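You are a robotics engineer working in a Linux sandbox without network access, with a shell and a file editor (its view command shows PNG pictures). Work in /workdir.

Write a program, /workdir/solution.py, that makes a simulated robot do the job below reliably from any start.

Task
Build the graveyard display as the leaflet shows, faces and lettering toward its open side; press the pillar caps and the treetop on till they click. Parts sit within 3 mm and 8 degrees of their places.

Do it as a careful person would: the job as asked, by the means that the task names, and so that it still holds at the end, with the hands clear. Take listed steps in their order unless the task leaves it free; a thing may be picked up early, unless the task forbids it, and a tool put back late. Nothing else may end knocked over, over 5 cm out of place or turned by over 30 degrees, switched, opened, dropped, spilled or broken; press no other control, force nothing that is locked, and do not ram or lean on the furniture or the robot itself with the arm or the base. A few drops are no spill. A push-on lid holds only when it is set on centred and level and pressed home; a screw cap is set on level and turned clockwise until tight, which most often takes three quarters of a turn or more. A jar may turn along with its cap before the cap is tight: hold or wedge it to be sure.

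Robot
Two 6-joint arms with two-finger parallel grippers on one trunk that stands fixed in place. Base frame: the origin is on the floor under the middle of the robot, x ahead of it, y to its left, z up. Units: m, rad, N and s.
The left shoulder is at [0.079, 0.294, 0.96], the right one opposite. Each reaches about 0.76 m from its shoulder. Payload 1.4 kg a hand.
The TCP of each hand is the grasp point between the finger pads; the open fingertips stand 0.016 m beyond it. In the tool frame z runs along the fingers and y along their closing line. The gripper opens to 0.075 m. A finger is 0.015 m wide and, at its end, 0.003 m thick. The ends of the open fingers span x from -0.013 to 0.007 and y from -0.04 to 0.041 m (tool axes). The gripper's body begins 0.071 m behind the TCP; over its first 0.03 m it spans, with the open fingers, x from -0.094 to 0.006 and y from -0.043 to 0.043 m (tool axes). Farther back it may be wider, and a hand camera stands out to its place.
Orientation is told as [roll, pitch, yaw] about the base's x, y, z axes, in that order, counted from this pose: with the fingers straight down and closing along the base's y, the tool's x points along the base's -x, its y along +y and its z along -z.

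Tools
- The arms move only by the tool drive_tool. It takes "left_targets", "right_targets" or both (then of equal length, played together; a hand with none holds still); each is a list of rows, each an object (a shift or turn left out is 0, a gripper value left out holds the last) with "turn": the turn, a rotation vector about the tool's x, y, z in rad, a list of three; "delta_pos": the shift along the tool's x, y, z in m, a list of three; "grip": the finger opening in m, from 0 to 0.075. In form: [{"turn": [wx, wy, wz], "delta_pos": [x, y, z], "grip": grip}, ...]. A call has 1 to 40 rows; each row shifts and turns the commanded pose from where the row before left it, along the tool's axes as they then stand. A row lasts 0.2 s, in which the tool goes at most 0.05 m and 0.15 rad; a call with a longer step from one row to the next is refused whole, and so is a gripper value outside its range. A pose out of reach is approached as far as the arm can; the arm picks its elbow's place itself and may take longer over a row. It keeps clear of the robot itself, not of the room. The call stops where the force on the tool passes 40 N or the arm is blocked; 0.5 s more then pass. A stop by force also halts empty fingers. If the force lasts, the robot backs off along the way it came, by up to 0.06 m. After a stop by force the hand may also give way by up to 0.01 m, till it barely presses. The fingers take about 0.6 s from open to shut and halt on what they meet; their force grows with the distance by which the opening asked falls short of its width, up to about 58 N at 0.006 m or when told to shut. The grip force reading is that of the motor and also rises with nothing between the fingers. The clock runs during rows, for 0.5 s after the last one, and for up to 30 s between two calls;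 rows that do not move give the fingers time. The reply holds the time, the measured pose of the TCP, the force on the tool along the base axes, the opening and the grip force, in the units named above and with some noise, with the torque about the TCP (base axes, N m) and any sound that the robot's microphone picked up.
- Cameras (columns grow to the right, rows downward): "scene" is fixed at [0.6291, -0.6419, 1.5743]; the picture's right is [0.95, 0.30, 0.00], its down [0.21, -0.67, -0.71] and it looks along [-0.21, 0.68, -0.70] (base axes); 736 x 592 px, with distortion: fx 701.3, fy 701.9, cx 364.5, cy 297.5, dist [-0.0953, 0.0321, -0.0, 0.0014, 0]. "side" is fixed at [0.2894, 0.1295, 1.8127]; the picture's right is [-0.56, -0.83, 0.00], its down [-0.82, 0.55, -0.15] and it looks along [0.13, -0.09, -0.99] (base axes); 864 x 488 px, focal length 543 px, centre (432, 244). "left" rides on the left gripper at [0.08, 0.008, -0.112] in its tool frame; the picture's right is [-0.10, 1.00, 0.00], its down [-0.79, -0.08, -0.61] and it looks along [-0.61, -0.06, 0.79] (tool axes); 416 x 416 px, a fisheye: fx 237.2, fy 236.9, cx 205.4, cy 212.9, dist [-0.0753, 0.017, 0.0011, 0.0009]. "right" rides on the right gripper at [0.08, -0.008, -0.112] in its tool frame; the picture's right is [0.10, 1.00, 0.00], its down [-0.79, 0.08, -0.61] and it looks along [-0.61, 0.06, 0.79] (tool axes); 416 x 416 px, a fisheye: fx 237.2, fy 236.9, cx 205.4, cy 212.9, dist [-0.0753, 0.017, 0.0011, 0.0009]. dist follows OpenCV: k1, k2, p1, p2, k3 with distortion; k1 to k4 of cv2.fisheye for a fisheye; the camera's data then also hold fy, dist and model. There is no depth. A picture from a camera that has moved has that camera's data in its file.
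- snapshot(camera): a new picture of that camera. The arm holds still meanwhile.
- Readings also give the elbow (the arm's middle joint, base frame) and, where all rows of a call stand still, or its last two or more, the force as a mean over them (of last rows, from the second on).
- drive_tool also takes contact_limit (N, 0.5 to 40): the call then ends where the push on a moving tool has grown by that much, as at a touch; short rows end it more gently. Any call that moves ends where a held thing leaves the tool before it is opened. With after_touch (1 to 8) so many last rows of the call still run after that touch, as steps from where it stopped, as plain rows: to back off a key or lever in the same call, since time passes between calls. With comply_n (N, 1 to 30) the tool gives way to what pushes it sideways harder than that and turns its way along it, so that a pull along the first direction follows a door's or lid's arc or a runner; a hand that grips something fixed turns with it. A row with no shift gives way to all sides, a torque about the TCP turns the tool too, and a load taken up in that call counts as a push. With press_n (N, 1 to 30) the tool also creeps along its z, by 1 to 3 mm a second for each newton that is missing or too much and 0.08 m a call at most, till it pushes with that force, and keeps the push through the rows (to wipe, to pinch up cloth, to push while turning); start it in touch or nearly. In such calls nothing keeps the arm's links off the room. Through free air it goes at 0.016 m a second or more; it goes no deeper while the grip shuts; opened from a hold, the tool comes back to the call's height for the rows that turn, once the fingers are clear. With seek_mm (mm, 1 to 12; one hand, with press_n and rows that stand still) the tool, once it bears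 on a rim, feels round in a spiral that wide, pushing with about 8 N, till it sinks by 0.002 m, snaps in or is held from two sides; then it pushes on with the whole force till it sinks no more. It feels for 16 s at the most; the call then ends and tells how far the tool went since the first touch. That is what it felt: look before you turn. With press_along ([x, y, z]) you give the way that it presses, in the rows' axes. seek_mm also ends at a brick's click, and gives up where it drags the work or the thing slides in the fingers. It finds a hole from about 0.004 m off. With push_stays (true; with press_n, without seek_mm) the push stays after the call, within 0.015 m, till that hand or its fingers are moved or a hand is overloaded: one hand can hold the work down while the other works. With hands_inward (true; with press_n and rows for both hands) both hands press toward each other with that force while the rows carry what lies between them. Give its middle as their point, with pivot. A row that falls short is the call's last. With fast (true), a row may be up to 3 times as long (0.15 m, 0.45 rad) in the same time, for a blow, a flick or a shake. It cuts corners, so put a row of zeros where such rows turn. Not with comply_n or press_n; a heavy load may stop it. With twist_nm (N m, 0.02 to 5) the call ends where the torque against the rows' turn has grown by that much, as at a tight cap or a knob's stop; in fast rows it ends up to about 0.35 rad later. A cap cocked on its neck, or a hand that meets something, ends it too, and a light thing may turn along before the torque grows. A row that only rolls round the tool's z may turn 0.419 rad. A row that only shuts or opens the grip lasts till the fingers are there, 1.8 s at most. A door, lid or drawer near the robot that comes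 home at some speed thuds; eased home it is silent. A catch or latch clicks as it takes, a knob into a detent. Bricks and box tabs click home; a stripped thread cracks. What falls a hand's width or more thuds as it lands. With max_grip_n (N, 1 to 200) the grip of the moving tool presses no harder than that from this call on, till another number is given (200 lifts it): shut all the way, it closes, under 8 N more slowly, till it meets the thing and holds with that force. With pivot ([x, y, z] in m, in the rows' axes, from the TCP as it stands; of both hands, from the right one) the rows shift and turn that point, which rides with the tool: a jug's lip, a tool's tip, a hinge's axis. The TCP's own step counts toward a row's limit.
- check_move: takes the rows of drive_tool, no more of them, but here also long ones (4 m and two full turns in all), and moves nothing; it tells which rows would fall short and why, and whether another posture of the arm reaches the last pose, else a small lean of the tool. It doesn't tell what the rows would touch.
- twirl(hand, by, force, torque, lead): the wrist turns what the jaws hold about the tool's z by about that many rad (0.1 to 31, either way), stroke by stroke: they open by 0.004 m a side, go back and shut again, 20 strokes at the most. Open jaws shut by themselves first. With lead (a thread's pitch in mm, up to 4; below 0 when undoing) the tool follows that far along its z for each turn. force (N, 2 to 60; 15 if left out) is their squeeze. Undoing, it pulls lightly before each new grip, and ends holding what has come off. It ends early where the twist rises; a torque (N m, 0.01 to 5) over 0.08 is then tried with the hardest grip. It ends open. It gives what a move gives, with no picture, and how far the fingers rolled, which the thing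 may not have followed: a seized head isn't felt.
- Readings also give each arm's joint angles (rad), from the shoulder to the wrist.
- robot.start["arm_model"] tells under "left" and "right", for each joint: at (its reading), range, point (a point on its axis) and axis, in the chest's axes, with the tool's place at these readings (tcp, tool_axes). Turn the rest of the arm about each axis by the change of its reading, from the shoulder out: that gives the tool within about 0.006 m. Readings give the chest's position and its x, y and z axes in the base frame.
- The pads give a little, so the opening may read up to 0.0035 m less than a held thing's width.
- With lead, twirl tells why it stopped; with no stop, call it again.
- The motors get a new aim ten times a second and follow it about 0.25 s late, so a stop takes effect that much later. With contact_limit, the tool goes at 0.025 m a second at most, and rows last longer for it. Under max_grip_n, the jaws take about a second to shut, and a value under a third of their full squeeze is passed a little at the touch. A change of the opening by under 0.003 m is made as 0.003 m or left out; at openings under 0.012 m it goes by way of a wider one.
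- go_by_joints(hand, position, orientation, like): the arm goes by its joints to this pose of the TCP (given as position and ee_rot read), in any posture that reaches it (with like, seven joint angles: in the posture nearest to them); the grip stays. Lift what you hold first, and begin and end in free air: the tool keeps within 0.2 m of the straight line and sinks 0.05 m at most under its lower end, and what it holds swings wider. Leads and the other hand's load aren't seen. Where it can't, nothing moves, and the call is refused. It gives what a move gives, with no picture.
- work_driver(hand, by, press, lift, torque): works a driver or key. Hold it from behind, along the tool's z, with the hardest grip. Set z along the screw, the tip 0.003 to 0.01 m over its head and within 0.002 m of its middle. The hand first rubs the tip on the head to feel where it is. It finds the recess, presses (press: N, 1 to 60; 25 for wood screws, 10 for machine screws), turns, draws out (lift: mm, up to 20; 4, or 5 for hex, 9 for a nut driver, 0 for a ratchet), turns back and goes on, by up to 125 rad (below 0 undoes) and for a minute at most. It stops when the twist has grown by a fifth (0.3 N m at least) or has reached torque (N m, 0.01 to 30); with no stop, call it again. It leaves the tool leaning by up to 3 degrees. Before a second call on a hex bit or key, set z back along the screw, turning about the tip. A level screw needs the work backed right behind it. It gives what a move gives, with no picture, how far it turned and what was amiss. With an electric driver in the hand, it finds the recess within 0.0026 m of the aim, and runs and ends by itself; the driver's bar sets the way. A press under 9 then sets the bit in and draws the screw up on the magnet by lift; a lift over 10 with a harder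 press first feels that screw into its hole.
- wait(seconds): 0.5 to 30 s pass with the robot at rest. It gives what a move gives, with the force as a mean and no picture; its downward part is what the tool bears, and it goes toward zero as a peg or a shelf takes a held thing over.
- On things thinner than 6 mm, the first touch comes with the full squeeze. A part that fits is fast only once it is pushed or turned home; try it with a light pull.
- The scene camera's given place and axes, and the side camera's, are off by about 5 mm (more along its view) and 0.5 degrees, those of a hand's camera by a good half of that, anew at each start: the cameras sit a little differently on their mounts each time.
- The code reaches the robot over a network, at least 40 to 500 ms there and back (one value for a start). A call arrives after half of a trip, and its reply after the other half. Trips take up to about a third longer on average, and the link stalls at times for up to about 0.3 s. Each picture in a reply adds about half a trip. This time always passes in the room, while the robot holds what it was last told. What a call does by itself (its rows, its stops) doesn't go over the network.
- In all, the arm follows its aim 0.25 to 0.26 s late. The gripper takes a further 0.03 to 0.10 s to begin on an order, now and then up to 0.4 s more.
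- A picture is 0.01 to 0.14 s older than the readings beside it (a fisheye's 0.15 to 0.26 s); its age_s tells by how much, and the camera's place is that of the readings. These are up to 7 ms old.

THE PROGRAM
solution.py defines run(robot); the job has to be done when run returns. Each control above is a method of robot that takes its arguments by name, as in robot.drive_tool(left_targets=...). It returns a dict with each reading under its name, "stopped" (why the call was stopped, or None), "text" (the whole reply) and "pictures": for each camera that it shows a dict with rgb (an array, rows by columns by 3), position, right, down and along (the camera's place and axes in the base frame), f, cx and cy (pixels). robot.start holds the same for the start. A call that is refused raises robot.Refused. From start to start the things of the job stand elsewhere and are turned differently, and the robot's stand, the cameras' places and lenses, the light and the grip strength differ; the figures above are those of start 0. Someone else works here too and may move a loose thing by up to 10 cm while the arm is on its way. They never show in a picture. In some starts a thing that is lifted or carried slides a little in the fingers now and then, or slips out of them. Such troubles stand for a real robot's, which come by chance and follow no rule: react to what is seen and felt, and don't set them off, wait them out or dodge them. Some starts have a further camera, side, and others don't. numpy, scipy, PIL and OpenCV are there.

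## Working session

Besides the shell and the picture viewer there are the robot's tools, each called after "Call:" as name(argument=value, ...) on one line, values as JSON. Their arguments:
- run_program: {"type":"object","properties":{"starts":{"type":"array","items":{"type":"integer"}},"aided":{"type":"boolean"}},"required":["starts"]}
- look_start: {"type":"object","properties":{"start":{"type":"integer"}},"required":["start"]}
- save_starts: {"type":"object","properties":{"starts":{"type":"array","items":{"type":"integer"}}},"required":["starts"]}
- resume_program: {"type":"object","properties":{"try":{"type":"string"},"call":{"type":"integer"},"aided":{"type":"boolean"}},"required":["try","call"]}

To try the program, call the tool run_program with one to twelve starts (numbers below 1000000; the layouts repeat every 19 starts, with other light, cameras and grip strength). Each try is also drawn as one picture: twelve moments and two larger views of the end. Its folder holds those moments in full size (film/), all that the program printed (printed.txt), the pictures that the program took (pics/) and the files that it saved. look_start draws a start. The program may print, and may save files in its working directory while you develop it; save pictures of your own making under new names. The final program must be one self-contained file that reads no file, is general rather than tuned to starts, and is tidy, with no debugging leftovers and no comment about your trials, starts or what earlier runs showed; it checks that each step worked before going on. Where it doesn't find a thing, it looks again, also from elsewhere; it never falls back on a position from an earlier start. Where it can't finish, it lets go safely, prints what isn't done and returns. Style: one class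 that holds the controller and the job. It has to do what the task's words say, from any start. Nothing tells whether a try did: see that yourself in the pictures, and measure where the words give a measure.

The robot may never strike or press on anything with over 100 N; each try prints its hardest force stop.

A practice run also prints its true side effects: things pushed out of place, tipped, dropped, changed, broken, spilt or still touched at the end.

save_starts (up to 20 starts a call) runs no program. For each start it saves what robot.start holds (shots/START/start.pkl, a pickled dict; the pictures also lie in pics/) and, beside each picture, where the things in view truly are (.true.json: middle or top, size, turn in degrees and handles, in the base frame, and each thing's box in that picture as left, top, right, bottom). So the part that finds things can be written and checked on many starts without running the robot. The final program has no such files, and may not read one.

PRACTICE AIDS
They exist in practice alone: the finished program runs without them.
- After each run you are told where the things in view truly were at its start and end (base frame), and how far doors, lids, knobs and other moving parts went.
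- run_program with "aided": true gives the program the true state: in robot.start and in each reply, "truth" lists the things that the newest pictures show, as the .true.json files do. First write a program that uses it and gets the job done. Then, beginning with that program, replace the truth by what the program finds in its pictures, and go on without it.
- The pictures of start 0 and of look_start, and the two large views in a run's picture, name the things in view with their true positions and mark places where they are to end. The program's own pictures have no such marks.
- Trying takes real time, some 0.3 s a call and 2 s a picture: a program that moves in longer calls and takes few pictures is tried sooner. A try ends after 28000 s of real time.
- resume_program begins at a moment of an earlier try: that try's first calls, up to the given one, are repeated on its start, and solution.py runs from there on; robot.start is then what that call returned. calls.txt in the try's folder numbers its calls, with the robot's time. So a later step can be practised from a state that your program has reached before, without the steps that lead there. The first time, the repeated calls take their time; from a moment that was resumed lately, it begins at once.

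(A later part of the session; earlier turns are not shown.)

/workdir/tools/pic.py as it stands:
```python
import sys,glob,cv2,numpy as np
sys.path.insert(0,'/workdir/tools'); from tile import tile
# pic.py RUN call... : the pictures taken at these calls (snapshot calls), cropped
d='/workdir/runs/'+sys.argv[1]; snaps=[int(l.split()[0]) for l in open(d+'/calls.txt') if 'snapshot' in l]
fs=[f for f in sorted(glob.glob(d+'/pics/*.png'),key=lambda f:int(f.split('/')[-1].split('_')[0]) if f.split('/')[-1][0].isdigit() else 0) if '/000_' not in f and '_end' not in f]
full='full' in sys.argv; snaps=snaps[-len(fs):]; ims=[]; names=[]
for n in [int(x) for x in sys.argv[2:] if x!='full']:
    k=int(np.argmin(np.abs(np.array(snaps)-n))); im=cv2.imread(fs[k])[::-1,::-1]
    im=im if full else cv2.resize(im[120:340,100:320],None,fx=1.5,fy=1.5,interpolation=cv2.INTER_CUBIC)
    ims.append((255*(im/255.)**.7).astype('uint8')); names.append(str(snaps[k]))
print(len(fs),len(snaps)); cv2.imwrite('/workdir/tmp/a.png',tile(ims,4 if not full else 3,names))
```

```bash
cd /workdir && cat src/b_things.py src/d_grasps.py
```

```text
PEGS = np.array([(-38, -2), (-36, -42), (6, -46), (42, -6)])


def plinth_shape():
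    pockets = [block(i * 68, j * 68, 18.8, 18.8, 4, 18) for i in (-1, 1) for j in (-1, 1)]
    pockets += [block(4, 38, 31, 10.8, 4, 18), block(42, 38, 13, 8.8, 4, 18), block(4, 4, 25.2, 33.2, 4, 18),
                lathe([(8.5, 4), (8.5, 18)], -36, 36)]
    return model([solid(block(0, 0, 168, 168, 0, 16), "grass", [solid(pocket, "bare") for pocket in pockets]),
                  solid(block(0, -74, 84.3, 13.3, 15, 16.3), "label"), solid(block(0, -74, 77, 5.5, 15, 16.35), "text")]
                 + [solid(lathe([(2.7, 15), (2.7, 25.2), (2, 27)], x, y, 12), "peg") for x, y in PEGS])


def pillar_shape():
    grooves = [solid(block(s * 10.1, 0, 10, 5.2, 11.8, 70), "groove") for s in (-1, 1)]
    grooves += [solid(block(0, s * 10.1, 5.2, 10, 11.8, 70), "groove") for s in (-1, 1)]
    return model([solid(block(0, 0, 18, 18, 0, 10.6), "stone"),
                  solid(block(0, 0, 17.7, 17.7, 9.6, 57.2), "stone", grooves),
                  solid(lathe([(4.3, 56), (4.3, 61.3), (1.9, 64.3)], sides=10), "stone")])


def cap_shape():
    return model([solid(lathe([(11.5, 0), (11.7, 5), (11.3, 7.4), (3, 8.8)], sides=16), "stone",
                        [solid(lathe([(4.2, -3), (4.2, 7)], sides=10), "groove")]),
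                  solid(egg((0, 0, 16), (6.65, 6.65, 6.5)), "stone")])


def headstone_shape():
    outline = [(15 * np.cos(a), 39.7 + 14.9 * np.sin(a)) for a in np.linspace(0, np.pi, 9)] + [(15, 0), (-15, 0)]
    return model([solid([(x, y, z) for x, z in outline for y in (-5, 5)], "stone"),
                  solid(block(0, -5, 21, 0.2, 37.3, 44.4), "writing")])


def cross_shape():
    return model([solid(block(0, 0, 12, 8, 0, 57.5), "stone"), solid(block(0, 0, 28, 8, 37, 46), "stone")])


def trunk_shape():
    return model([solid(lathe([(7.6, 0), (7.6, 13.6), (6, 61.4)], sides=14), "bark"),
                  solid(lathe([(2.8, 60), (2.8, 68.3), (0.8, 71)], sides=10), "bark")])


def treetop_shape():
    boughs = [[(-3.7, 1.2, 13.5), (-9.6, 7.8, 28.4), (-9.8, 10.3, 33.9), (-16.3, 12, 47.2)],
              [(5.9, 4.1, 16.9), (11.4, 6.1, 26.4), (15.5, 6.4, 35.1), (20.3, 10.3, 42.7)],
              [(0.6, -3.9, 15.7), (1.4, -9.7, 23.1), (-1.4, -12.9, 33.5), (0.5, -19.4, 41.5)]]
    twigs = [[(-10.5, 5.4, 25.8), (-17.3, 2.4, 28.9), (-21.9, 1, 35.7)], [(-10, 9, 32.6), (-4.8, 10.2, 38.4), (0.7, 12, 47.8)],
             [(14.8, 5, 31.9), (11.5, 0, 39.9), (11.4, -3.3, 47.8)], [(-1.5, -11.9, 35), (-3.7, -8.6, 39), (-7.1, -5, 48.4)],
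             [(0.1, -9.5, 24.7), (8.7, -15.7, 28.7), (12.5, -19, 35.3)]]
    solids = [solid(lathe([(8.2, 0), (8.5, 3.5), (8.4, 12.3), (3.6, 20.6)], sides=14), "bark",
                    [solid(lathe([(3.8, -3), (3.8, 10)], sides=10), "soil")])]
    for lines, radii in ((boughs, (3.2, 2.7, 1.95, 0.95)), (twigs, (1.6, 1.2, 0.55))):
        solids += [solid(limb(line[i], line[i + 1], radii[i], radii[i + 1], 6), "bark")
                   for line in lines for i in range(len(line) - 1)]
    return model(solids)


def mound_shape():
    moss = np.array(lathe([(1, 20.5), (1, 24), (0.71, 26.5)], sides=12)) * (12, 16.1, 1)
    return model([solid(block(0, 0, 23.8, 32, 0, 21.5), "soil"), solid(moss, "moss")])


def pumpkin_shape(paint, radii, height, top):
    profile = zip(radii, np.array([0, 0.13, 0.36, 0.6, 0.85, 1]) * height)
    return model([solid(lathe(profile, sides=14), paint),
                  solid(lathe([(2.6, height - 2), (1.6, top)], sides=6), "stalk")])


def ghost_shape():
    sheet = solid(lathe([(11.8, 0), (9.7, 27), (8.8, 33), (6.5, 37), (3.5, 39)], sides=16), "white")
    eyes = [solid(egg((s * 3.85, -8.3, 28.9), (1.7, 1.2, 2.2), 6), "ink") for s in (-1, 1)]
    return model([sheet, solid(egg((0, -9.5, 21.9), (1.8, 1.2, 2.5), 6), "ink")] + eyes)


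def doll_shape():
    solids = [solid(lathe([(11, 0), (11.5, 3), (10.4, 11), (7.3, 20.5)], sides=14), "dress"),
              solid(egg((0, -0.2, 32.1), (10.5, 10.5, 10.5)), "white"),
              solid(egg((0, 0, 0), (13.3, 12.8, 9.1)) @ rot_x(-0.75).T + (0, 4.5, 35.9), "hair"),
              solid(lathe([(10.5, 21), (9.5, 24)], sides=10), "white"),
              solid(egg((0, -10.6, 32.9), (1.5, 1, 1.3), 6), "hair")]
    for s in (-1, 1):
        solids += [solid(limb((s * 9.6, -1.4, 17.7), (s * 10.5, -7.4, 9.4), 2.3, 2.3, 6), "white"),
                   solid(limb((s * 5.8, -6, 4.2), (s * 7.9, -16, 3.9), 3.1, 3.1, 6), "white"),
                   solid(egg((s * 8, -17, 4.6), (3.1, 2.6, 4.6), 6), "ink"),
                   solid(egg((s * 3.9, -9, 35.3), (1.3, 1, 1.3), 6), "ink")]
    return model(solids)


def fence_shape():
    solids = [solid(block(s * 59.7, 0, 5.6, 3.6, 0, 44), "iron") for s in (-1, 1)]
    solids += [solid(block(0, 0, 123, 4, low, high), "iron") for low, high in ((4, 8), (30, 33.3))]
    for x in np.arange(-5, 6) * 9.83:
        solids += [solid(block(x, 0, 1.9, 1.9, 4, 39.2), "iron"),
                   solid(block(x, 0, 3.9, 1.9, 39, 39.2) + [(x, 0, 44)], "iron")]
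    return model(solids)


def rack_shape():
    slots = [solid(block(0, k * 38.2, 128, 5.6, 4, 30), "bare") for k in (-1, 0, 1)]
    return model([solid(block(0, 0, 142.6, 107.4, 0, 14.6), "wood", slots)])


def stand_shape():
    slots = [block(-51.9, 0, 31.4, 11, 4, 30), block(7.5, 0, 14, 9, 4, 30), lathe([(8.7, 4), (8.7, 30)], 61.8, 0, 14)]
    return model([solid(block(0, 0, 156, 40, 0, 13), "wood", [solid(slot, "bare") for slot in slots])])


def leaflet_shape(x=0.0, y=0.0):
    """A leaning card on its easel, from the middle of its foot."""
    card = [(x + i * 210, y + j + 99 * k, 280 * k) for i in (-1, 1) for j in (0, 3) for k in (0, 1)]
    return model([solid(card, "paper"), solid(block(x, y + 68, 420, 130, 0, 3) + card[1::2], "other")])


def bench_shape():
    """The table, the wall and the other kit, from the middle of the fence rack."""
    return model([solid(block(500, -2, 1250, 500, -30, 0), "table"), solid(block(500, 455, 2400, 400, -100, 900), "other"),
                  solid(block(533.5, -102.5, 47, 195, 0, 14), "wood"), solid(block(533, -125, 22, 130, 14, 32), "other"),
                  solid(lathe([(4, 14), (4, 95)], 533, -18, 6), "wood"), solid(egg((533, -18, 106), (19, 19, 23), 8), "other"),
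                  solid(block(840, -95, 520, 270, 0, 35), "other"), solid(block(840, -40, 400, 110, 0, 90), "other")]
                 + leaflet_shape(740, 110).solids)


def hand_shape(side, gap):
    """The two fingers and their slides, in the tool's frame."""
    def section(z, outer, far, inner):
        return [(x, y, z) for x in (6.3, far) for y in (inner, outer)]

    def slab(x0, x1, y0, y1, z0, z1):
        return [(x, y, z) for x in (x0, x1) for y in (y0, y1) for z in (z0, z1)]

    def finger(points, s):
        return solid([(x, side * s * (gap / MM / 2 + y), z) for x, y, z in points], "hand")

    solids = []
    knuckle = section(-4.3, 5.3, -20.9, 0.6)
    for s, upper in ((1, section(-51.3, 24, -59.5, 3.2) + section(-70.7, 24.5, -75.5, 4.2)),
                     (-1, section(-55.1, 25.8, -62.6, 3.4) + section(-62.7, 25.3, -68.9, 3.8))):
        solids += [finger(section(15.5, 2.75, -4.8, 0.4) + section(9.3, 4.5, -10.9, 0.5) + knuckle, s),
                   finger(knuckle + upper, s)]
    return model(solids + [finger(slab(7, -12, -34.6, 5, -64.5, -70.7), 1), finger(slab(7, -12, -34.6, -6, -70.7, -78), 1),
                           finger(slab(-80, 0, 4, 24.5, -70.7, -66.7), 1)])


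PALM = model([solid(block(-40, 0, 96, 92, -99, -73), "hand"), solid(lathe([(33, -95), (33, -170)], -44, 0, 12), "hand")])


BEAM = model([solid(block(60, 0, 270, 900, 815, 900), "hand"), solid(lathe([(45, 900), (45, 1900)], 10, 0, 8), "hand")])
BENCH = bench_shape()
FURNITURE = model(bench_shape().solids[1:])
OPEN_TABLE = model([solid(block(700, 0, 1000, 2000, 710, 740), "table")])
TABLE = 0.74
ROUND = 24
X, Y, Z = np.eye(3)


def make_kind(name, shape, turns, pinches=(), rests=(), rights=0, bulk=None, rough=0.2, vivid=1.0, face=(), tips=()):
    """turns: in how many yaws it looks the same. pinches: middle, yaw of the closing line (None for any) and width.

    rests: what points up when it lies on the table. rights: from what lean, in degrees, it falls upright.
    rough: by how many mm the model is off. vivid: how well its paints stand out from the table.
    face: marks that tell its front, as dark spots, plain spots beside them, their normal and their contrast.
    tips: pinches at its very top, for the pads' lower edges when the arm is stretched out level."""
    rests = [np.array(up) / norm(up) for up in (Z, *rests)]
    return Record(name=name, shape=shape, turns=turns, pinches=pinches, rights=rights, bulk=bulk or shape, grasps=None,
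                  rough=rough * MM, vivid=vivid, face=face, tips=tips, rests=rests, usual=rests[name == "treetop"],
                  points=skin(bulk or shape, 0.006),
                  dots=dotted(shape, 240 if shape.radius < 0.06 else 900))


def upright_pinches(heights, yaw, width):
    return [((0, 0, z), yaw, width) for z in heights]


KINDS = {kind.name: kind for kind in [
    make_kind("plinth", plinth_shape(), 1, [((*(a + b) / 2, 24), np.arctan2(*(b - a)[::-1]) / DEG, norm(b - a) + 5.4)
                                            for a, b in zip(PEGS, PEGS[1:])], rough=0.08),
    make_kind("rack", rack_shape(), 2), make_kind("stand", stand_shape(), 1), make_kind("leaflet", leaflet_shape(), 1),
    make_kind("yellow pumpkin", pumpkin_shape("yellow", (7.5, 9.8, 11.3, 11.2, 9.2, 5), 18.3, 23.6), ROUND,
              upright_pinches([8], None, 23), [X, (1, 0, -1)], 20, rough=0.4),
    make_kind("orange pumpkin", pumpkin_shape("orange", (8, 12.3, 14.7, 14.6, 12, 5), 23.5, 28.8), ROUND,
              upright_pinches([11], None, 30), [X, (1, 0, -1)], 20, rough=0.4),
    make_kind("mound", mound_shape(), 2, upright_pinches([10, 19.5], 0, 24) + upright_pinches([10, 19.5], 90, 32),
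              [X, Y, -Z], 20, rough=0.3),
    make_kind("cross", cross_shape(), 2, upright_pinches([26, 41, 51], 90, 8) + upright_pinches([26, 53], 0, 12)
              + [((0, y, 41.5), 0, 28) for y in (0, -3, 3)], [Y], tips=[((0, 0, 53.5), 0, 12), ((0, 0, 53.5), 90, 8)]),
    make_kind("headstone", headstone_shape(), 1, upright_pinches([28, 42], 90, 10) + upright_pinches([22], 0, 30)
              + [((0, y, 34), 0, 30) for y in (0, -3, 3)],
              [X, -X, Y, -Y], face=[([(x, -5, z) for x in np.arange(-9, 10, 1.5) for z in (38.5, 41, 43.5)],
                                     [(x, -5, z) for x in np.arange(-8, 9, 2) for z in (21, 24, 47.5)], -Y, 0.16)]),
    make_kind("doll", doll_shape(), 1, upright_pinches([15.5], None, 22), [X, -X, -Y, (0, 1, 0.2)],
              bulk=model([solid(lathe([(11.5, 0), (11.5, 20), (10, 38), (5, 45)], sides=16), "dress"),
                          solid(block(0, -10, 21, 16, 0, 7), "white")]), rough=0.5, vivid=0.5),
    make_kind("ghost", ghost_shape(), 1, upright_pinches([12, 20], None, 22), [X, -X, Y, -Y], rough=0.4,
              face=[([(x, y, z)], [(0.9 * x, 0.9 * y, z + 4.5), (x, y, z - 4.5), (x - 3.8, y + 1, z), (x + 3.8, y + 1, z)],
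                     np.array([x, y, 2]) / norm([x, y, 2]), 0.6)
                    for x, y, z in ((-3.85, -8.9, 28.9), (3.85, -8.9, 28.9), (0, -10.3, 21.9))]),
    make_kind("trunk", trunk_shape(), ROUND, upright_pinches([26, 40, 54], None, 14), [X],
              tips=[((0, 0, 57.5), None, 12.3), ((0, 0, 64.5), None, 5.6)]),
    make_kind("pillar", pillar_shape(), 4, upright_pinches([24, 37, 49], 0, 18), [X],
              tips=[((0, 0, 53.5), 0, 18), ((0, 0, 53.5), 45, 25)]),
    make_kind("fence", fence_shape(), 2, [((x, 0, 39), 90, 4) for x in (0, -30, 30)], [Y],
              bulk=model([solid(block(0, 0, 125, 4, 0, 44), "iron")]), rough=0.12),
    make_kind("cap", cap_shape(), ROUND, upright_pinches([7], None, 23.4), [X, (0.9, 0, -0.42)], 30),
    make_kind("treetop", treetop_shape(), 1, upright_pinches([6], None, 17),
              [(-0.06, -0.99, 0.1), (0.89, 0.44, 0.1), (-0.8, 0.6, 0.1)], rough=0.4)]}


def make_seat(name, kind, x, y, z, depth, yaw=0, on=(), base="plinth"):
    """A place for a part on a base: how deep the part goes in, and the seats whose parts carry it."""
    return Record(name=name, kind=KINDS[kind], place=pose(np.array([x, y, z]) * MM, rot_z(yaw * DEG)),
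                  depth=depth * MM, on=on, base=base, clicks=kind in ("cap", "treetop"))


CORNERS = {"back left": (-68, 68), "back right": (68, 68), "front left": (-68, -68), "front right": (68, -68)}
SEATS = [make_seat(kind, kind, x, y, z, 12 if z == 4 else 11) for kind, x, y, z in (
    ("yellow pumpkin", -36, -42, 16), ("orange pumpkin", 42, -6, 16), ("mound", 4, 4, 4), ("cross", 42, 38, 4),
    ("headstone", 4, 38, 4), ("doll", 6, -46, 16), ("ghost", -38, -2, 16), ("trunk", -36, 36, 4))]
SEATS += [make_seat(corner + " pillar", "pillar", x, y, 4, 12) for corner, (x, y) in CORNERS.items()]
SEATS += [make_seat("back fence", "fence", 0, 68, 16, 45.5, 0, ("back left pillar", "back right pillar")),
          make_seat("left fence", "fence", -68, 0, 16, 45.5, 90, ("front left pillar", "back left pillar")),
          make_seat("right fence", "fence", 68, 0, 16, 45.5, 90, ("front right pillar", "back right pillar"))]
SEATS += [make_seat(corner + " cap", "cap", x, y, 61.5, 7.2, 0, (corner + " pillar",)) for corner, (x, y) in CORNERS.items()]
SEATS += [make_seat("treetop", "treetop", -36, 36, 65.4, 9.6, 0, ("trunk",))]

SLOTS = [make_seat(f"slot {k + 2}", "fence", 0, k * 38.2, 4, 10.6, base="rack") for k in (-1, 0, 1)]
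SLOTS += [make_seat(kind + " slot", kind, x, 0, 4, 9, base="stand") for kind, x in (("headstone", -51.9), ("cross", 7.5), ("trunk", 61.8))]

SEAT_DOUBT = np.array([1, 1, 1.5, 2.5, 2.5, 4])
RACK_PLAY = np.array([1.5, 0.5, 0, 2, 0, 0.2])
STAND_ON_BENCH = pose((0.3885, 0.003, 0))
LANDMARKS = dotted(model([solid(block(215, -85, 680, 330, -1, 0), "table"), BENCH.solids[2]] + KINDS["rack"].shape.solids
                         + moved(KINDS["stand"].shape.solids, STAND_ON_BENCH)), 2400)
LEAFLET_FOOT = dotted(model([solid([(i * 210, j + 35 * k, 99 * k) for i in (-1, 1) for j in (0, 1) for k in (0, 1)], "paper")]), 1500)
# ---------------------------------------------------------------- room for the arm

def row_of_balls(start, end, radius, count):
    return np.c_[np.linspace(start, end, count), np.full(count, radius)] * MM


def finger_balls(fine):
    """Balls (x, y, z, radius) that cover the finger on the tool's +y side when the hand is shut."""
    tip, stem = hand_shape(1, 0).solids[:2]
    groups = [(skin(model([tip]), 0.0035 if fine else 0.01), 0), (skin(model([stem]), 0.009 if fine else 0.02), 1.5 * MM)]
    return np.vstack([np.c_[points, np.full(len(points), radius)] for points, radius in groups]
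                     + [row_of_balls((-70, y, -67), (-96, y, -67), 6, 4) for y in (8, 20)])


FINGER_BALLS = {fine: finger_balls(fine) for fine in (False, True)}
PALM_BALLS = np.vstack([row_of_balls((-2, y, -81), (-88, y, -81), 12, 6) for y in (-34, -12, 12, 34)]
                       + [row_of_balls((-44, 0, -100), (-44, 0, -175), 32, 4), row_of_balls((-82, 0, -98), (0, 0, 0), 18, 1)])
LINK_BALLS = [(1, row_of_balls((0, 0, 130), (0, 0, 264), 42, 4)), (2, row_of_balls((-55, 0, 30), (-60, 0, 245), 38, 7)),
              (3, row_of_balls((0, 0, 40), (-62, 0, 68), 43, 2))]
WRIST_SWAY = np.float32(7 * MM)


def hand_balls(sides, gap, fine):
    """Balls that cover the hand, with the camera as it sits on the given sides, in the tool's frame."""
    finger = FINGER_BALLS[fine] + [0, gap / 2, 0, 0]
    cameras = [row_of_balls((-10, 0, -112), (75, 8 * side, -121), 8, 9) for side in sides]
    cameras += [row_of_balls((88.5, 9 * side, -123), (0, 0, 0), 17, 1) for side in sides]
    return np.vstack([finger, finger * [1, -1, 1, 1], PALM_BALLS] + cameras)


def lowest_of_hand(tools, gaps):
    """Roughly, the height of the hand's lowest point in each of many poses."""
    ups, fingers = tools[:, 2], np.array([(6.3, 2.7, 15.5), (-4.8, 2.7, 15.5), (-20.9, 5.3, -4.3), (-100, 22, -63)]) * MM
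    heights = ups[:, ::2] @ fingers[:, ::2].T - np.abs(ups[:, 1:2]) * (fingers[:, 1] + gaps[:, None] / 2)
    return ups[:, 3] + np.minimum(heights.min(1), ups[:, :3] @ (0.0885, 0, -0.123) - 0.02)


def carried(places, balls):
    """The middles of the balls for each of many poses, as x, y and z tables."""
    rows = np.moveaxis(places[:, :3], 1, 0).astype(np.float32)
    return rows @ np.c_[balls[:, :3], np.ones(len(balls))].T.astype(np.float32)


def make_obstacle(shape, place, margin=0.0):
    solids = moved(shape.solids, place)
    lows, highs = (np.array([pick(part.corners, 0) for part in solids]) for pick in (np.min, np.max))
    return Record(solids=solids, lows=lows, highs=highs, margin=margin)


def clearance(middles, radii, obstacles, horizon=0.02):
    """For each row of balls, the least room between them and the obstacles, up to a horizon."""
    room = np.full(middles.shape[1], horizon)
    low, high = (middles - radii).min(2), (middles + radii).max(2)
    for obstacle in obstacles:
        reach = horizon + obstacle.margin
        start, end = obstacle.lows.min(0)[:, None] - reach, obstacle.highs.max(0)[:, None] + reach
        rows = np.flatnonzero(np.all((high > start) & (low < end), 0))
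        if not len(rows):
            continue
        near = middles[:, rows]
        row, ball = np.nonzero(np.all((near + radii > start[..., None]) & (near - radii < end[..., None]), 0))
        points = near[:, row, ball]
        gaps = np.full(len(row), reach)
        for part, start, end in zip(obstacle.solids, obstacle.lows, obstacle.highs):
            boxed = np.maximum(start[:, None] - points, points - end[:, None]).max(0) - radii[ball]
            close = np.flatnonzero(boxed < gaps)
            outside = (part.normals @ points[:, close] - part.offsets[:, None]).max(0) - radii[ball[close]]
            gaps[close] = np.minimum(gaps[close], np.maximum(outside, boxed[close]))
        np.minimum.at(room, rows[row], gaps - obstacle.margin)
    return room


# ---------------------------------------------------------------- grasps

PAD_SPOTS = np.array([(-0.5, 0, 10.5), (-2, 0, 4), (0.3, 0, 13.5)]) * MM
PAD_EDGE = np.array([4.5, 0, 11]) * MM
OPENING = 9 * MM
WIDE = 75 * MM
STAND_OFF = 45 * MM
HOVER = 26 * MM
FINGERTIPS = np.array([0.75, 0, 15.5]) * MM
FORK = np.array([0, -1.5, 20.5]) * MM
FORK_PRESSES = np.array([pose(FORK, hand_turn(yaw * DEG, 15 * DEG)) @ pose(-FINGERTIPS) for yaw in (0, 180, 50, 230, 117, 297)])
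FENCE_HOLDS = np.array([pose((x, 0, 0.039), hand_turn(yaw * DEG, tilt * DEG)) @ pose(-PAD_SPOTS[0])
                        for x, yaw, tilt in product((-0.03, 0, 0.03), (0, 180), (0, 20, 40))])
PAST_TWIGS = [((0, 0, z), closing + 180 * (tilt > 0), tilt, 17)
              for z, closing, tilt in product((4, 6), range(-6, 10, 3), (-57, -54, -51, -48, -34, -31, 70, 73, 76, 79))]
FENCE_LEANS = (0, -8, 8, -14, 14, -19, 19, -23, 23, -26, 26, -30, 30)
SLOT_LEAN = 15 * DEG
SOFT_PINCH = 2.2 * MM
GRIP_RATE = 9.7 / MM
IN_PLANE = np.array([True, False, True, False, True, False])
OVERHANG = 16.5 * MM
RAKE = 50 * MM


def pad_spots(kind):
    """Where on the pads a kind may be held. The pads' very ends would squeeze a rod out."""
    return PAD_SPOTS[:{"fence": 1, "trunk": 2}.get(kind.name, 3)]


def room_round(kind, tools, gaps, back):
    """The room that the fingers, opened so wide and drawn back so far, have beside the thing that they pinch."""
    room, own = np.zeros(len(tools)), [make_obstacle(kind.bulk, np.eye(4))]
    for gap in np.unique(gaps):
        balls, alike = hand_balls((-1, 1), gap, True), np.flatnonzero(gaps == gap)
        for rows in np.array_split(alike, 1 + len(alike) // 300):
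            room[rows] = clearance(carried(tools[rows] @ pose(-Z * back), balls), balls[:, 3], own, 0.002)
    return room


def make_grasps(kind, families):
    """A table of pinches by family and variant. Any variant of a family leaves the thing held alike.

    A family gives the hold and poses askew to it from which the thing settles into it, the width, and the spot on the pads."""
    tools, widths, spots = (np.array(column) for column in zip(*families))
    kept = room_round(kind, tools[:, 0], widths, 0) > -1.6 * MM
    tools, widths, spots = tools[kept], widths[kept], spots[kept]
    skews = np.linalg.norm(np.cross(tools[:, :, :3, 1], tools[:, :1, :3, 1]), axis=-1)
    openings = widths[:, None] + OPENING + np.round(12 * skews) * 2 * MM
    middles = tools[:, 0, :3, 3] + (tools[:, 0, :3, :3] @ spots[..., None])[..., 0]
    costs = (spots[:, 2:] > 12 * MM) + skews / (8 * DEG) + (skews / 0.36) ** 6 + (8 + 60 * skews) * np.abs(middles[:, :1])
    costs += 250 * np.abs(middles[:, 1:2]) * (kind.name != "plinth")
    if kind.name == "fence":
        hidden_post = np.abs(tools[:, :1, 0] @ CAMERA_MOUNTS[1][:, 3]) < 0.095
        costs += np.where(widths[:, None] < 10 * MM, 1.2 * hidden_post, np.where(skews < 0.01, 0, np.inf))
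    for column, back in product(range(tools.shape[1]), (0, 0.012, 0.026)):
        rows = np.flatnonzero(np.isfinite(costs[:, 0] + costs[:, column]))
        room = room_round(kind, tools[rows, column], openings[rows, column], back)
        costs[rows, column] += np.where(room > 0.3 * MM, 2 - room / MM, np.inf)
    kept = np.isfinite(costs[:, 0])
    columns = np.tile(np.arange(tools.shape[1]), kind.turns)
    spins = np.repeat([pose(rotation=rot_z(2 * np.pi * k / kind.turns)) for k in range(kind.turns)], tools.shape[1], 0)
    return Record(tools=spins @ tools[kept][:, columns], held=spins @ tools[kept, :1], openings=openings[kept][:, columns],
                  costs=costs[kept][:, columns], widths=widths[kept], spots=spots[kept], leaning=columns > 0, spins=spins)


def edge_pinches():
    """Holds for a fence that lies flat: across its height, with the lowest corner of the fingertips just over the ground."""
    for x, bearing, tilt in product((-0.04, -0.02, 0, 0.02, 0.04), (0, 180), range(-10, 51, 10)):
        attitude = rot_x(90 * DEG) @ hand_turn(bearing * DEG, tilt * DEG)
        corner = max(np.array([(6.3, 0, 15.5), (-4.8, 0, 15.5), (-10.9, 0, 9.3)]) * MM, key=attitude[1].dot)
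        yield (x, 0, 0.022), attitude, 44 * MM, corner - attitude[1] * 1.2 * MM


def grasp_table(kind):
    """The usual ways to pinch a kind."""
    if not kind.grasps:
        leans, pinches = FENCE_LEANS if kind.name == "fence" else (0,), PAST_TWIGS * (kind.name == "treetop")
        for middle, yaw, width in kind.pinches:
            yaws = np.arange(12, 372, 15) if yaw is None else np.arange(yaw, yaw + 360, 90 if kind.turns == 4 else 180)
            pinches += product([middle], yaws[yaws - yaws[0] < 360 / kind.turns], range(-180, 180, 10), [width])
        holds = [(np.multiply(middle, MM), hand_turn((closing - 90) * DEG, tilt * DEG), width * MM, spot)
                 for (middle, closing, tilt, width), spot in product(pinches, pad_spots(kind))]
        holds += edge_pinches() if kind.name == "fence" else []
        kind.grasps = make_grasps(kind, [([pose(middle, rot_x(lean * DEG) @ attitude) @ pose(-spot) for lean in leans], width, spot)
                                         for middle, attitude, width, spot in holds])
    return kind.grasps


def ledges(holder):
    """Poses of a fence that lies on a block with its top edge standing out over a side, in the block's frame."""
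    size = holder.solids[0].corners.max(0)
    for side in range(4):
        ahead, across = (size[1], size[0]) if side % 2 == 0 else (size[0], size[1])
        for along in (-0.03, 0, 0.03) if across > 0.06 else (0,):
            yield pose(rotation=rot_z(side * 90 * DEG)) @ pose((along, 0.044 - OVERHANG - ahead, size[2] + 2 * MM), rot_x(90 * DEG))


def settled_lines(kind, yaw, lines):
    """For fingers that close askew along these lines of a thing's frame: the lines along which they end up holding it."""
    bearings = np.arctan2(lines[:, 1], lines[:, 0])
    if yaw is not None:
        bearings -= wrap(bearings - yaw * DEG, np.pi / 2 if kind.turns == 4 else np.pi)
    return np.c_[np.cos(bearings), np.sin(bearings), np.zeros(len(lines))]


def with_hold(grasps, hold, width, spot):
    """The table with a hand's present hold as its first family."""
    tools, row = grasps.spins @ hold, np.zeros(len(grasps.spins))
    first = dict(tools=tools, held=tools, openings=row + width + OPENING, costs=row, widths=width, spots=spot)
    return Record(leaning=grasps.leaning, **{name: np.concatenate([[value], getattr(grasps, name)]) for name, value in first.items()})


def make_move(arm, grasps, family, variant):
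    return Record(arm=arm, width=grasps.widths[family], spot=grasps.spots[family],
                  grasp=grasps.tools[family, variant], held=grasps.held[family, variant],
                  opening=grasps.openings[family, variant], leaning=grasps.leaning[variant])


def approaches(tools, rise):
    """The tool poses, and poses on the ways to them along the fingers and from above."""
    return np.array([tools] + [way for k in (0.4, 1) for way in (tools @ pose(-Z * k * STAND_OFF), pose(Z * k * rise) @ tools)])


def resting(shape, rotation, x, y, floor=TABLE):
    """The pose of a shape that is turned so and lies on a floor with its middle over x, y."""
    middle = rotation @ shape.middle
    return pose((x - middle[0], y - middle[1], floor - (shape.corners @ rotation[2]).min()), rotation)
```

```bash
cd /workdir && cat src/c_vision2.py; ls runs | tail -22; cat tools/brief.py; cat tools/lines.sh
```

```text
# ---------------------------------------------------------------- telling things by their paint and outline

HUE_SPREADS = (np.hypot(0.018, 0.23 * np.linalg.norm(PAINT_TONES[:, 1:], axis=1))
               + 0.09 * np.maximum(-PAINT_TONES[:, 0] - 0.7, 0))
MARKS = np.array([paint in ("text", "groove", "ink", "writing", "iron", "bark") for paint in PAINTS], np.float32)
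PLAIN = np.array([paint in ("table", "wood", "label") for paint in PAINTS], np.float32)


def tones_of(image):
    logs = np.log(blurred(image, 0.9) + 4)
    return np.stack([np.log(blurred(image @ LUMA, 0.6) + 4), logs[..., 0] - logs[..., 1], logs[..., 2] - logs[..., 1]], -1)


def table_tone(image, usable):
    """The tone of the table's top: the bluest of the large bright patches in a view of it."""
    tones = tones_of(image)[usable]
    tones = tones[tones[:, 0] > np.percentile(tones[:, 0], 35)]
    tone = tones[np.argsort(tones[:, 2] - tones[:, 1])[int(0.93 * len(tones))]]
    for _ in range(5):
        tone = np.median(tones[np.linalg.norm(tones[:, 1:] - tone[1:], axis=1) < 0.04], 0)
    return tone


def paint_colours(table):
    """The colours of all paints in a camera that gives the table this tone."""
    tones = PAINT_TONES + table
    colours = np.exp(np.c_[tones[:, 1], np.zeros(len(tones)), tones[:, 2]])
    return colours * (np.exp(tones[:, 0]) / (colours @ LUMA))[:, None] - 4


def traits_of(image, table):
    """For each pixel: its tone less that of the table nearby, how much it looks like part of a thin dark mark,
    and how far an edge may have smeared its hue."""
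    tones = tones_of(image) - table
    light = np.ascontiguousarray(tones[..., 0])
    dip = np.clip((cv2.morphologyEx(light, cv2.MORPH_BLACKHAT, np.ones((9, 9))) - 0.1) / 0.25, 0, 1)
    edge = blurred(cv2.morphologyEx(light, cv2.MORPH_GRADIENT, np.ones((3, 3))), 1.0)
    bare = ((np.hypot(tones[..., 1], tones[..., 2]) < 0.03) & (edge < 0.15) & (light > -1)).astype(np.float32)
    tones[..., 0] -= smoothed(light * bare, 14) / (smoothed(bare, 14) + 0.02)
    return np.dstack([tones, dip, 0.2 * np.maximum(edge - 0.08, 0)]).reshape(-1, 5).astype(np.float16)


def likeness(traits, paints, rise=1.0):
    """How well pixels agree with paints on faces that look upward by rise: from 0 to 1."""
    traits = traits.astype(np.float32)
    off = traits[..., :3] - PAINT_TONES[paints]
    light = off[..., 0] - 0.27 * (rise - 1)
    distance = ((light * np.where(light > 0, 4.5, 2.4 + 4 * PLAIN[paints])) ** 2
                + (off[..., 1] ** 2 + off[..., 2] ** 2) / (HUE_SPREADS[paints] ** 2 + traits[..., 4] ** 2))
    alike = 1 / (1 + (distance / 6) ** 2)
    return alike + traits[..., 3] * (MARKS[paints] * (1 - alike) - PLAIN[paints] * alike)


def expect(view, bodies, afresh=True):
    """Note in a view how near the bodies are at each pixel, and how well they or the table account for it."""
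    if afresh:
        view.explained = np.maximum(view.bare, np.float32(0.75))
        view.nearness = np.where(view.usable, np.float32(0), np.float32(1e3)).ravel()
    nearness, faces = (layer.ravel() for layer in draw(view.lens, bodies, (0, 0, view.lens.width, view.lens.height), False))
    pixels = np.flatnonzero(nearness > view.nearness)
    paints = np.concatenate([body.shape.paints for body in bodies])[faces[pixels] - 1]
    rises = np.concatenate([body.shape.normals @ (view.pose @ body.place)[2, :3] for body in bodies])[faces[pixels] - 1]
    known = np.flatnonzero((paints > 0) & (paints < CLUTTER))
    fitting = np.where(paints >= CLUTTER, np.float32(0.75), np.float32(0))
    fitting[known] = likeness(view.traits[pixels[known]], paints[known], rises[known])
    view.explained[pixels] = np.maximum(fitting, view.bare[pixels])
    view.nearness[pixels] = nearness[pixels]


def glimpse(view, points):
    """The pixel numbers of points (x, y and z tables in the camera's frame), their distances, and which are in sight."""
    columns, rows = project(view.lens, *points)
    distances = np.sqrt(points[0] ** 2 + points[1] ** 2 + points[2] ** 2)
    inside = (columns > 0) & (columns < view.lens.width - 1) & (rows > 0) & (rows < view.lens.height - 1)
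    pixels = np.where(inside, (rows + 0.5).astype(np.int32) * view.lens.width + (columns + 0.5).astype(np.int32), 0)
    return pixels, distances, inside & ((distances - 5 * MM) * view.nearness[pixels] < 1)


def support(views, dots, places):
    """For each pose of a shape: how many pixels it accounts for better than the known scene does, less those
    that it accounts for worse; how many it covers; and how many of these have its paint."""
    if len(places) * len(dots.paints) > 2e5:
        return np.hstack([support(views, dots, half) for half in np.array_split(places, 2)])
    totals = np.zeros((3, len(places)))
    rises = places[:, 2, :3].astype(np.float32) @ (dots.normals / np.linalg.norm(dots.normals, axis=0))
    for view in views:
        seen = np.moveaxis((inverse(view.pose) @ places)[:, :3], 1, 0).astype(np.float32)
        points = seen[..., :3] @ dots.points + seen[..., 3:]
        facing = -np.sum(points * (seen[..., :3] @ dots.normals), 0)
        owners, numbers = np.nonzero(facing > 0)
        pixels, distances, clear = glimpse(view, points[:, owners, numbers])
        owners, numbers, pixels = owners[clear], numbers[clear], pixels[clear]
        areas = facing[owners, numbers] * view.lens.fx ** 2 / distances[clear] ** 3
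        alike = likeness(view.traits[pixels], dots.paints[numbers], rises[owners, numbers])
        alike = np.where(dots.paints[numbers] >= CLUTTER, 0.75 * (1 - view.bare[pixels]), alike)
        explained = view.explained[pixels]
        for total, share in zip(totals, (alike - explained - 0.3 * (1 - alike) * (1 - explained), 1, alike)):
            total += np.bincount(owners, areas * share, len(places))
    return totals


def climb(views, dots, places, spread, chance, tries=14, rounds=8):
    """Move each pose to where the views support it best, by shrinking random steps about the shape's middle.

    The first steps are random mixtures of the rows of spread."""
    for scale in np.geomspace(1, 0.15, rounds):
        steps = scale * chance.normal(size=(len(places), tries, len(spread))) @ spread
        steps[:, 0] = 0
        turns = Rotation.from_rotvec(steps[..., 3:].reshape(-1, 3)).as_matrix().reshape(len(places), tries, 3, 3)
        trials = np.repeat(places[:, None], tries, 1)
        trials[..., :3, :3] = turns @ trials[..., :3, :3]
        trials[..., :3, 3] += steps[..., :3] + (places[:, None, :3, :3] - trials[..., :3, :3]) @ dots.middle
        gains = support(views, dots, trials.reshape(-1, 4, 4))[0].reshape(len(places), tries)
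        places = trials[np.arange(len(places)), gains.argmax(1)]
    return places


def sliding(shift, spin):
    """Steps on a level floor, of so many mm and degrees."""
    return tumbling(shift, spin)[[0, 1, 5]]


def tumbling(shift, spin):
    """Steps in all directions, of so many mm and degrees."""
    return np.diag(np.repeat([shift, spin], 3) * UNITS)


def best_of(views, dots, places, count):
    """The poses that the views support best."""
    return places[np.argsort(-support(views, dots, places)[0])[:count]]


def best_turned(views, kind, place, chance):
    """The best supported of the poses that a part can take on the same spot by turning on its floor."""
    views = sorted(views, key=lambda view: -support([view], kind.dots, place[None])[1, 0])[:7]
    spins = np.arange(0, 360 / (kind.turns if lean_of(place) < 10 * DEG else 1), 30) * DEG
    places = np.array([turned_about(place, apply(place, kind.shape.middle), Z * spin) for spin in spins])
    places = best_of(views, kind.dots, climb(views, kind.dots, places, sliding(3, 10), chance, 12, 5), 3)
    return best_of(views, kind.dots, climb(views, kind.dots, places, sliding(1.5, 7), chance, 20), 1)[0]


GROUND_RISE = 5 * MM
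LOW_VIEW, HIGH_VIEW = 70 * MM, 110 * MM
GROUND_COLUMNS = len(np.arange(-0.122, 0.56, 0.003))
HEIGHT_CELLS = 200
SIGHT_STEPS = np.array([20, 30, 42, 56, 75, 100, 130, 170, 220]) * MM
SIDES = np.array([rot_z(yaw * DEG) @ rot_y(-40 * DEG) @ X for yaw in range(0, 360, 45)])
JITTERS = np.array([pose((x, y, 0)) for x, y in product((-1.8 * MM, 0, 1.8 * MM), repeat=2)])


def height_cells(points):
    cells = np.clip(((points[..., :2] + (0, 0.7)) / 0.007).astype(int), 0, HEIGHT_CELLS - 1)
    return cells[..., 0], cells[..., 1]


FACE_SPINS = np.array([pose(rotation=rot_z(spin)) for spin in np.arange(0, 360, 5) * DEG])


def face_evidence(view, kind, places):
    """For each pose of a thing: how much the view speaks for the marks of its face being where that pose has them."""
    evidence = np.zeros(len(places))
    seen = np.moveaxis((inverse(view.pose) @ places)[:, :3], 1, 0)
    for marks, plain, normal, contrast in kind.face:
        points = seen[..., :3] @ (np.r_[marks, plain].T * MM) + seen[..., 3:]
        pixels, distances, clear = glimpse(view, points)
        light = view.traits[pixels, 0].astype(float)
        darker = np.median(light[:, len(marks):], 1) - light[:, :len(marks)].mean(1)
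        facing = -np.sum(points[..., 0] * (seen[..., :3] @ normal), 0) / distances[:, 0]
        weight = clear.all(1) * np.clip(2 * facing - 0.4, 0, 1) * np.minimum(0.22 / distances[:, 0], 1) ** 2
        evidence += weight * np.clip(darker / contrast - 0.5, -0.5, 1) / len(kind.face)
    return evidence


end8
end9
fixed
fixed0
fixed1
fixed10
fixed11
fixed12
fixed13
fixed14
fixed15
fixed16
fixed17
fixed18
fixed2
fixed3
fixed4
fixed5
fixed6
fixed7
fixed8
fixed9
import sys,re,glob
# usage: brief.py RUNPREFIX [level]
lev=int(sys.argv[2]) if len(sys.argv)>2 else 1
_p=print; seen={}
def print(*a):
    k=re.sub(r'[-\d. ]+','',' '.join(map(str,a)))
    if a[0]=='==': seen.clear()
    seen[k]=seen.get(k,0)+1
    if seen[k]<=3: _p(*a, *(['(more of these hidden)'] if seen[k]==3 else []))
for d in sorted(glob.glob(f'/workdir/runs/{sys.argv[1]}*')):
    n=0; print('==',d.split('/')[-1]); tb=False; late=False; plans=0; plan=None
    for l in open(d+'/printed.txt'):
        l=re.sub(' +',' ',l.rstrip()); w=l.split()
        if l.startswith('Traceback'): tb=True
        if tb and w and 'END' not in l: print(l[:150]); continue
        if len(w)<2: continue
        if w[1]=='try': n+=1
        elif w[1]=='PLAN':
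            n=0; late=True; plans+=1; plan=re.sub(r'cpu\d+ ','',l)[:115]
            if lev: print(plan); plan=None
        elif w[1]=='PLACED':
            if lev and (w[-1] in('True','False')) or 'False' in w: print('  ',n,l[:120])
        elif w[1] in('TROUBLE','!','END','GAP') or w[0] in('Not','The') or (w[1]=='FOUND' and late and lev) or (lev and w[1] in('DRAG','FACED','handle','fork')):
            if w[1]=='!' and 'snap' in l: continue
            if plan and w[1] in('TROUBLE','!'): print(plan); plan=None
            print('  ',l[:150], f'plans {plans}' if w[1]=='END' else '')
#!/bin/bash
# lines.sh RUN from to
awk -v a=$2 -v b=$3 'NF>1 && $1+0>=a && $1+0<=b' /workdir/runs/$1/printed.txt | sed 's/  */ /g' | cut -c1-${4:-130}
```

```bash
cd /workdir && ls runs | grep -E '^06' ; python tools/brief.py 064_start237 0; tools/lines.sh 064_start237 770 850 170
```

```text
060_start218
061_start218
062_start216
063_start216
064_start230
064_start235
064_start237
064_start238
064_start241
064_start242
064_start243
064_start254
064_start273
064_start292
== 064_start237
293 PLAN t644 trunk [649.0 -251.5] right cost 1.4 to trunk tilts 40 40 w14 z54 lean False
   371 TROUBLE the trunk does not go in 
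777 PLAN t1579 treetop [468.7 -128.7] right cost 9.4 to treetop tilts 28 60 w17 z6 lean False
   818 ! None ['heard: thud'] 
   3 820 PLACED treetop [0.5 -0.2 3.0 0.0 0.0 15.3] False
   848 TROUBLE no way to move the treetop 
   849 TROUBLE no way to move the treetop 
   866 TROUBLE no way to move the treetop  (more of these hidden)
   959 TROUBLE no treetop is to be found 
   960 TROUBLE no treetop is to be found 
   960 TROUBLE no treetop is to be found  (more of these hidden)
   Not done: treetop. 
   961 END t 2206.3 cpu 272 real 2207 mem 246 plans 31
770 press 14 [-0.3 1.5 -3.7] [-1.0 0.6 13.3] None 0
771 press 18 [-0.3 1.0 -4.5] [0.3 -0.2 19.0] None 0
772 press 22 [-1.9 1.5 -6.9] [1.0 -0.4 22.6] None 0
773 ! None ['heard: snap']
773 press 26 [-2.4 2.0 -8.7] [-1.0 1.0 25.6] None 1
777 plinth q0.26 s1.9 b0.40 
777 cap q0.06 s0.9 b0.81 
777 PLACED front right cap [0.5 0.5 0.0 0.5 0.2 -0.1] True
777 PLAN t1579 cpu151 treetop [468.7 -128.7] right cost 9.4 to treetop tilts 28 60 w17 z6 lean False
780 treetop q0.19 s0.6 b0.86 
782 landed [-0.8 -0.4 0.8 -0.0 0.1 -0.3] [-2.2 -2.6 1.2]
783 grip 15.9 of 17.0, 59.4 N
785 treetop q0.36 s2.1 b1.00 held [5.1 -0.0 17.4]
787 plinth q1.03 s9.2 b0.07 
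787 treetop q0.43 s1.3 b1.00 held [5.1 0.1 16.7]
787 trunk q0.56 s1.7 b0.60 
789 hover [0.1 0.1 7.6] aside [0.0 0.0] F 0.8
790 plinth q0.94 s6.1 b0.29 
790 treetop q0.40 s1.2 b1.00 held [5.1 0.2 16.6]
790 trunk q0.19 s4.1 b0.35 
792 hover [-1.6 8.2 7.3] aside [-6.0 4.0] F 2.4
794 hover [2.1 1.1 8.6] aside [0.0 0.0] F 2.4
796 hover [2.0 1.7 8.3] aside [0.0 0.0] F 2.5
798 hover [1.0 0.8 8.6] aside [0.0 0.0] F 3.3
799 try [5.0 3.6 8.3] aside [0.0 0.0] F 3.7
801 hover [0.1 -0.7 5.0] aside [0.2 0.2] F 1.8
802 try [3.8 2.2 4.9] aside [0.2 0.2] F 3.4
805 hover [-4.6 -1.8 5.8] aside [0.0 0.8] F 0.95
806 plinth q0.92 s6.7 b-0.21 
806 treetop q0.48 s1.3 b1.00 held [6.6 0.2 14.9]
806 trunk q0.46 s2.3 b0.20 
808 hover [-4.9 0.8 0.3] aside [-1.5 2.0] F 1.6
811 hover [-2.1 -0.0 -0.9] aside [0.8 1.0] F 0.8
814 hover [-0.1 -0.1 0.2] aside [1.0 0.8] F 2.1
815 try [-1.2 -0.7 -8.1] aside [1.0 0.8] F 1.3
817 treetop q0.49 s1.3 b1.00 held [6.6 0.2 14.8]
817 down [0.2 0.5 -3.2] aside [1.0 0.8] F 0.87
818 ! None ['heard: thud']
820 plinth q0.41 s7.7 b0.47 
820 treetop q1.43 s4.8 b-0.59 
820 PLACED treetop [0.5 -0.2 3.0 0.0 0.0 15.3] False
822 plinth q0.40 s5.9 b0.42 
822 plinth q0.39 s2.1 b0.42 
822 rack q0.35 s1.5 b0.20 
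822 stand q0.16 s1.3 b0.36 
822 opinion yellow pumpkin q0.73 s0.9 b0.63 [nan nan 0.8 nan nan nan]
822 opinion headstone q0.44 s1.9 b0.51 [nan nan -0.9 nan -0.8 nan]
822 opinion doll q0.52 s0.6 b0.30 [nan nan 0.3 -1.1 0.4 -0.6]
822 opinion trunk q0.52 s2.3 b0.56 [nan nan 0.0 -4.6 2.1 nan]
822 opinion pillar q0.27 s1.4 b0.60 [-0.3 nan -1.7 nan 0.5 2.4]
822 opinion pillar q0.34 s2.0 b0.71 [nan -0.2 -0.8 -2.2 -4.3 0.5]
822 opinion pillar q0.25 s2.0 b0.50 [1.0 nan -2.5 0.9 -0.2 -2.7]
822 opinion fence q0.65 s2.2 b0.64 [1.3 -1.9 0.2 -1.7 -0.6 1.0]
822 opinion cap q0.31 s1.5 b0.67 [nan nan 1.9 nan nan nan]
822 opinion cap q0.20 s1.6 b0.65 [-1.0 nan 1.3 1.2 2.5 nan]
825 plinth q0.15 s2.8 b0.58 
825 opinion fence q0.32 s2.4 b0.29 [1.9 1.5 nan -0.5 -1.7 -1.9]
825 opinion cap q0.09 s0.7 b0.67 [0.1 -0.7 nan -0.2 -0.6 nan]
827 plinth q0.31 s1.9 b0.43 
827 opinion orange pumpkin q0.51 s1.0 b0.63 [-0.1 nan 0.1 -2.5 -0.7 nan]
827 opinion cross q0.27 s3.4 b0.10 [-0.4 nan -2.9 -4.9 0.2 8.4]
827 opinion headstone q0.26 s2.9 b0.22 [0.4 nan -1.5 -1.1 -1.4 -10.2]
827 opinion doll q0.59 s0.5 b0.33 [0.2 nan 0.3 -0.2 0.4 -1.3]
827 opinion pillar q0.16 s2.9 b0.54 [0.3 nan -3.8 -0.7 -0.7 3.9]
827 opinion fence q0.57 s2.0 b0.67 [0.3 nan nan 4.2 0.4 2.0]
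827 opinion cap q0.35 s1.4 b0.62 [0.2 nan 0.9 nan -1.8 nan]
827 opinion cap q0.13 s2.2 b0.82 [0.2 nan 0.9 5.1 -2.0 nan]
830 plinth q0.45 s4.1 b0.43 
830 stand q0.17 s4.7 b0.43 
830 opinion cross q0.67 s2.7 b0.36 [nan nan 0.8 -0.3 1.4 -10.7]
830 opinion headstone q0.18 s2.1 b0.49 [nan nan 1.8 1.1 1.5 -5.1]
830 opinion ghost q0.19 s3.7 b0.49 [nan nan -0.7 -4.2 nan nan]
830 opinion trunk q0.26 s2.8 b0.74 [nan nan -3.9 1.0 nan nan]
830 opinion pillar q0.36 s2.1 b0.64 [nan nan -1.2 0.0 -1.2 4.3]
830 opinion pillar q0.28 s2.3 b0.79 [nan nan -0.3 0.6 nan nan]
830 opinion pillar q0.22 s2.4 b0.54 [nan 1.0 -1.2 1.3 2.3 -4.7]
830 opinion fence q0.40 s5.9 b0.54 [6.2 -0.8 0.7 -3.4 -5.3 2.9]
830 opinion cap q0.36 s0.9 b0.45 [nan nan 1.4 -0.2 nan nan]
830 opinion cap q0.20 s2.1 b0.60 [nan 1.8 1.0 3.1 1.1 nan]
830 PLACED treetop [0.5 -0.2 3.0 0.0 0.0 15.3] True 0 2
830 PLACED front right cap [0.5 0.5 0.9 1.5 -0.6 -0.1] True 4 4
830 PLACED front left cap [0.3 -0.3 1.6 -0.3 -0.1 0.1] True 2 2
830 PLACED back right cap [-0.1 0.6 0.7 -1.6 -0.3 -0.3] True 1 1
830 PLACED back left cap [-0.2 0.0 0.3 -0.3 0.1 -0.4] True 0 0
830 PLACED right fence [-0.4 -0.2 -1.1 0.5 0.4 2.5] True 3 3
830 PLACED left fence [0.6 -1.2 0.0 -0.1 -0.5 1.5] True 1 1
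830 PLACED back fence [-0.8 -0.1 -1.3 -0.5 -0.6 -0.2] True 0 0
830 PLACED front right pillar [-0.5 1.1 -2.0 1.9 -0.7 -0.4] True 3 3
830 PLACED front left pillar [0.9 -1.1 -0.5 -0.2 -2.5 0.0] True 2 2
830 PLACED back right pillar [0.1 -1.1 -1.0 -0.9 -1.3 1.9] True 2 2
830 PLACED back left pillar [-0.1 -0.7 -0.7 -0.2 -0.4 0.7] True 0 0
830 PLACED trunk [-0.6 -1.2 -0.7 -0.4 2.3 0.1] True 2 2
830 PLACED ghost [0.1 -0.3 -0.6 -2.5 -0.2 -1.0] True 1 1
830 PLACED doll [-0.1 0.4 0.4 0.6 0.5 -0.4] True 2 2
830 PLACED headstone [0.2 -0.4 -1.1 -0.7 0.4 -4.0] True 3 3
830 PLACED cross [0.0 0.2 -0.4 -1.1 0.6 -0.7] True 2 2
830 PLACED mound [-0.1 0.3 -0.4 -0.9 -0.3 0.1] True 0 0
830 PLACED orange pumpkin [-0.8 0.3 0.2 0.4 0.8 0.2] True 1 1
830 PLACED yellow pumpkin [1.2 0.1 1.2 -2.0 -0.4 0.1] True 1 1
833 plinth q0.22 s1.6 b0.55 
833 rack q0.14 s1.4 b0.62 
835 plinth q0.30 s1.5 b0.47 
835 rack q0.27 s1.7 b0.56 
837 plinth q0.44 s1.3 b0.40 
837 rack q0.20 s1.8 b0.73 
839 plinth q0.29 s2.1 b0.40 
839 rack q0.11 s1.9 b0.91 
839 stand q0.14 s3.2 b0.68 
841 plinth q0.34 s2.0 b0.43 
841 rack q0.16 s2.0 b0.69 
843 plinth q0.32 s1.3 b0.50 
843 rack q0.22 s1.9 b0.64 
843 stand q0.13 s1.7 b0.55 
844 lag [0.2 -0.3 -10.8 2.2 14.3 1.2] s37
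845 plinth q0.54 s3.5 b0.39 
845 rack q0.17 s3.1 b0.79 
848 plinth q0.31 s2.7 b0.39 
848 rack q0.20 s1.2 b0.70 
848 stand q0.13 s2.0 b0.80 
848 FOUND treetop [627.4 -297.7 752.2] up [0.4 -0.9 0.3] yaw 66 [140.7 238.4 188.4] 
848 TROUBLE no way to move the treetop
849 TROUBLE no way to move the treetop
```

```bash
cd /workdir && python tools/pic.py 064_start237 777 787 790 806 817 820; tail -5 runs/064_start237/printed.txt | cut -c1-200; ls runs/064_start237 | head -30
```

```text
245 245





calls.txt
film
film.png
lenses.pkl
moves.pkl
pics
printed.txt
solution.py
state_0000.pkl
state_0036.pkl
state_0049.pkl
state_0063.pkl
state_0078.pkl
state_0092.pkl
state_0107.pkl
state_0117.pkl
state_0139.pkl
state_0160.pkl
state_0180.pkl
state_0200.pkl
state_0217.pkl
state_0238.pkl
state_0268.pkl
state_0293.pkl
state_0371.pkl
state_0378.pkl
state_0437.pkl
state_0447.pkl
state_0468.pkl
state_0488.pkl
```

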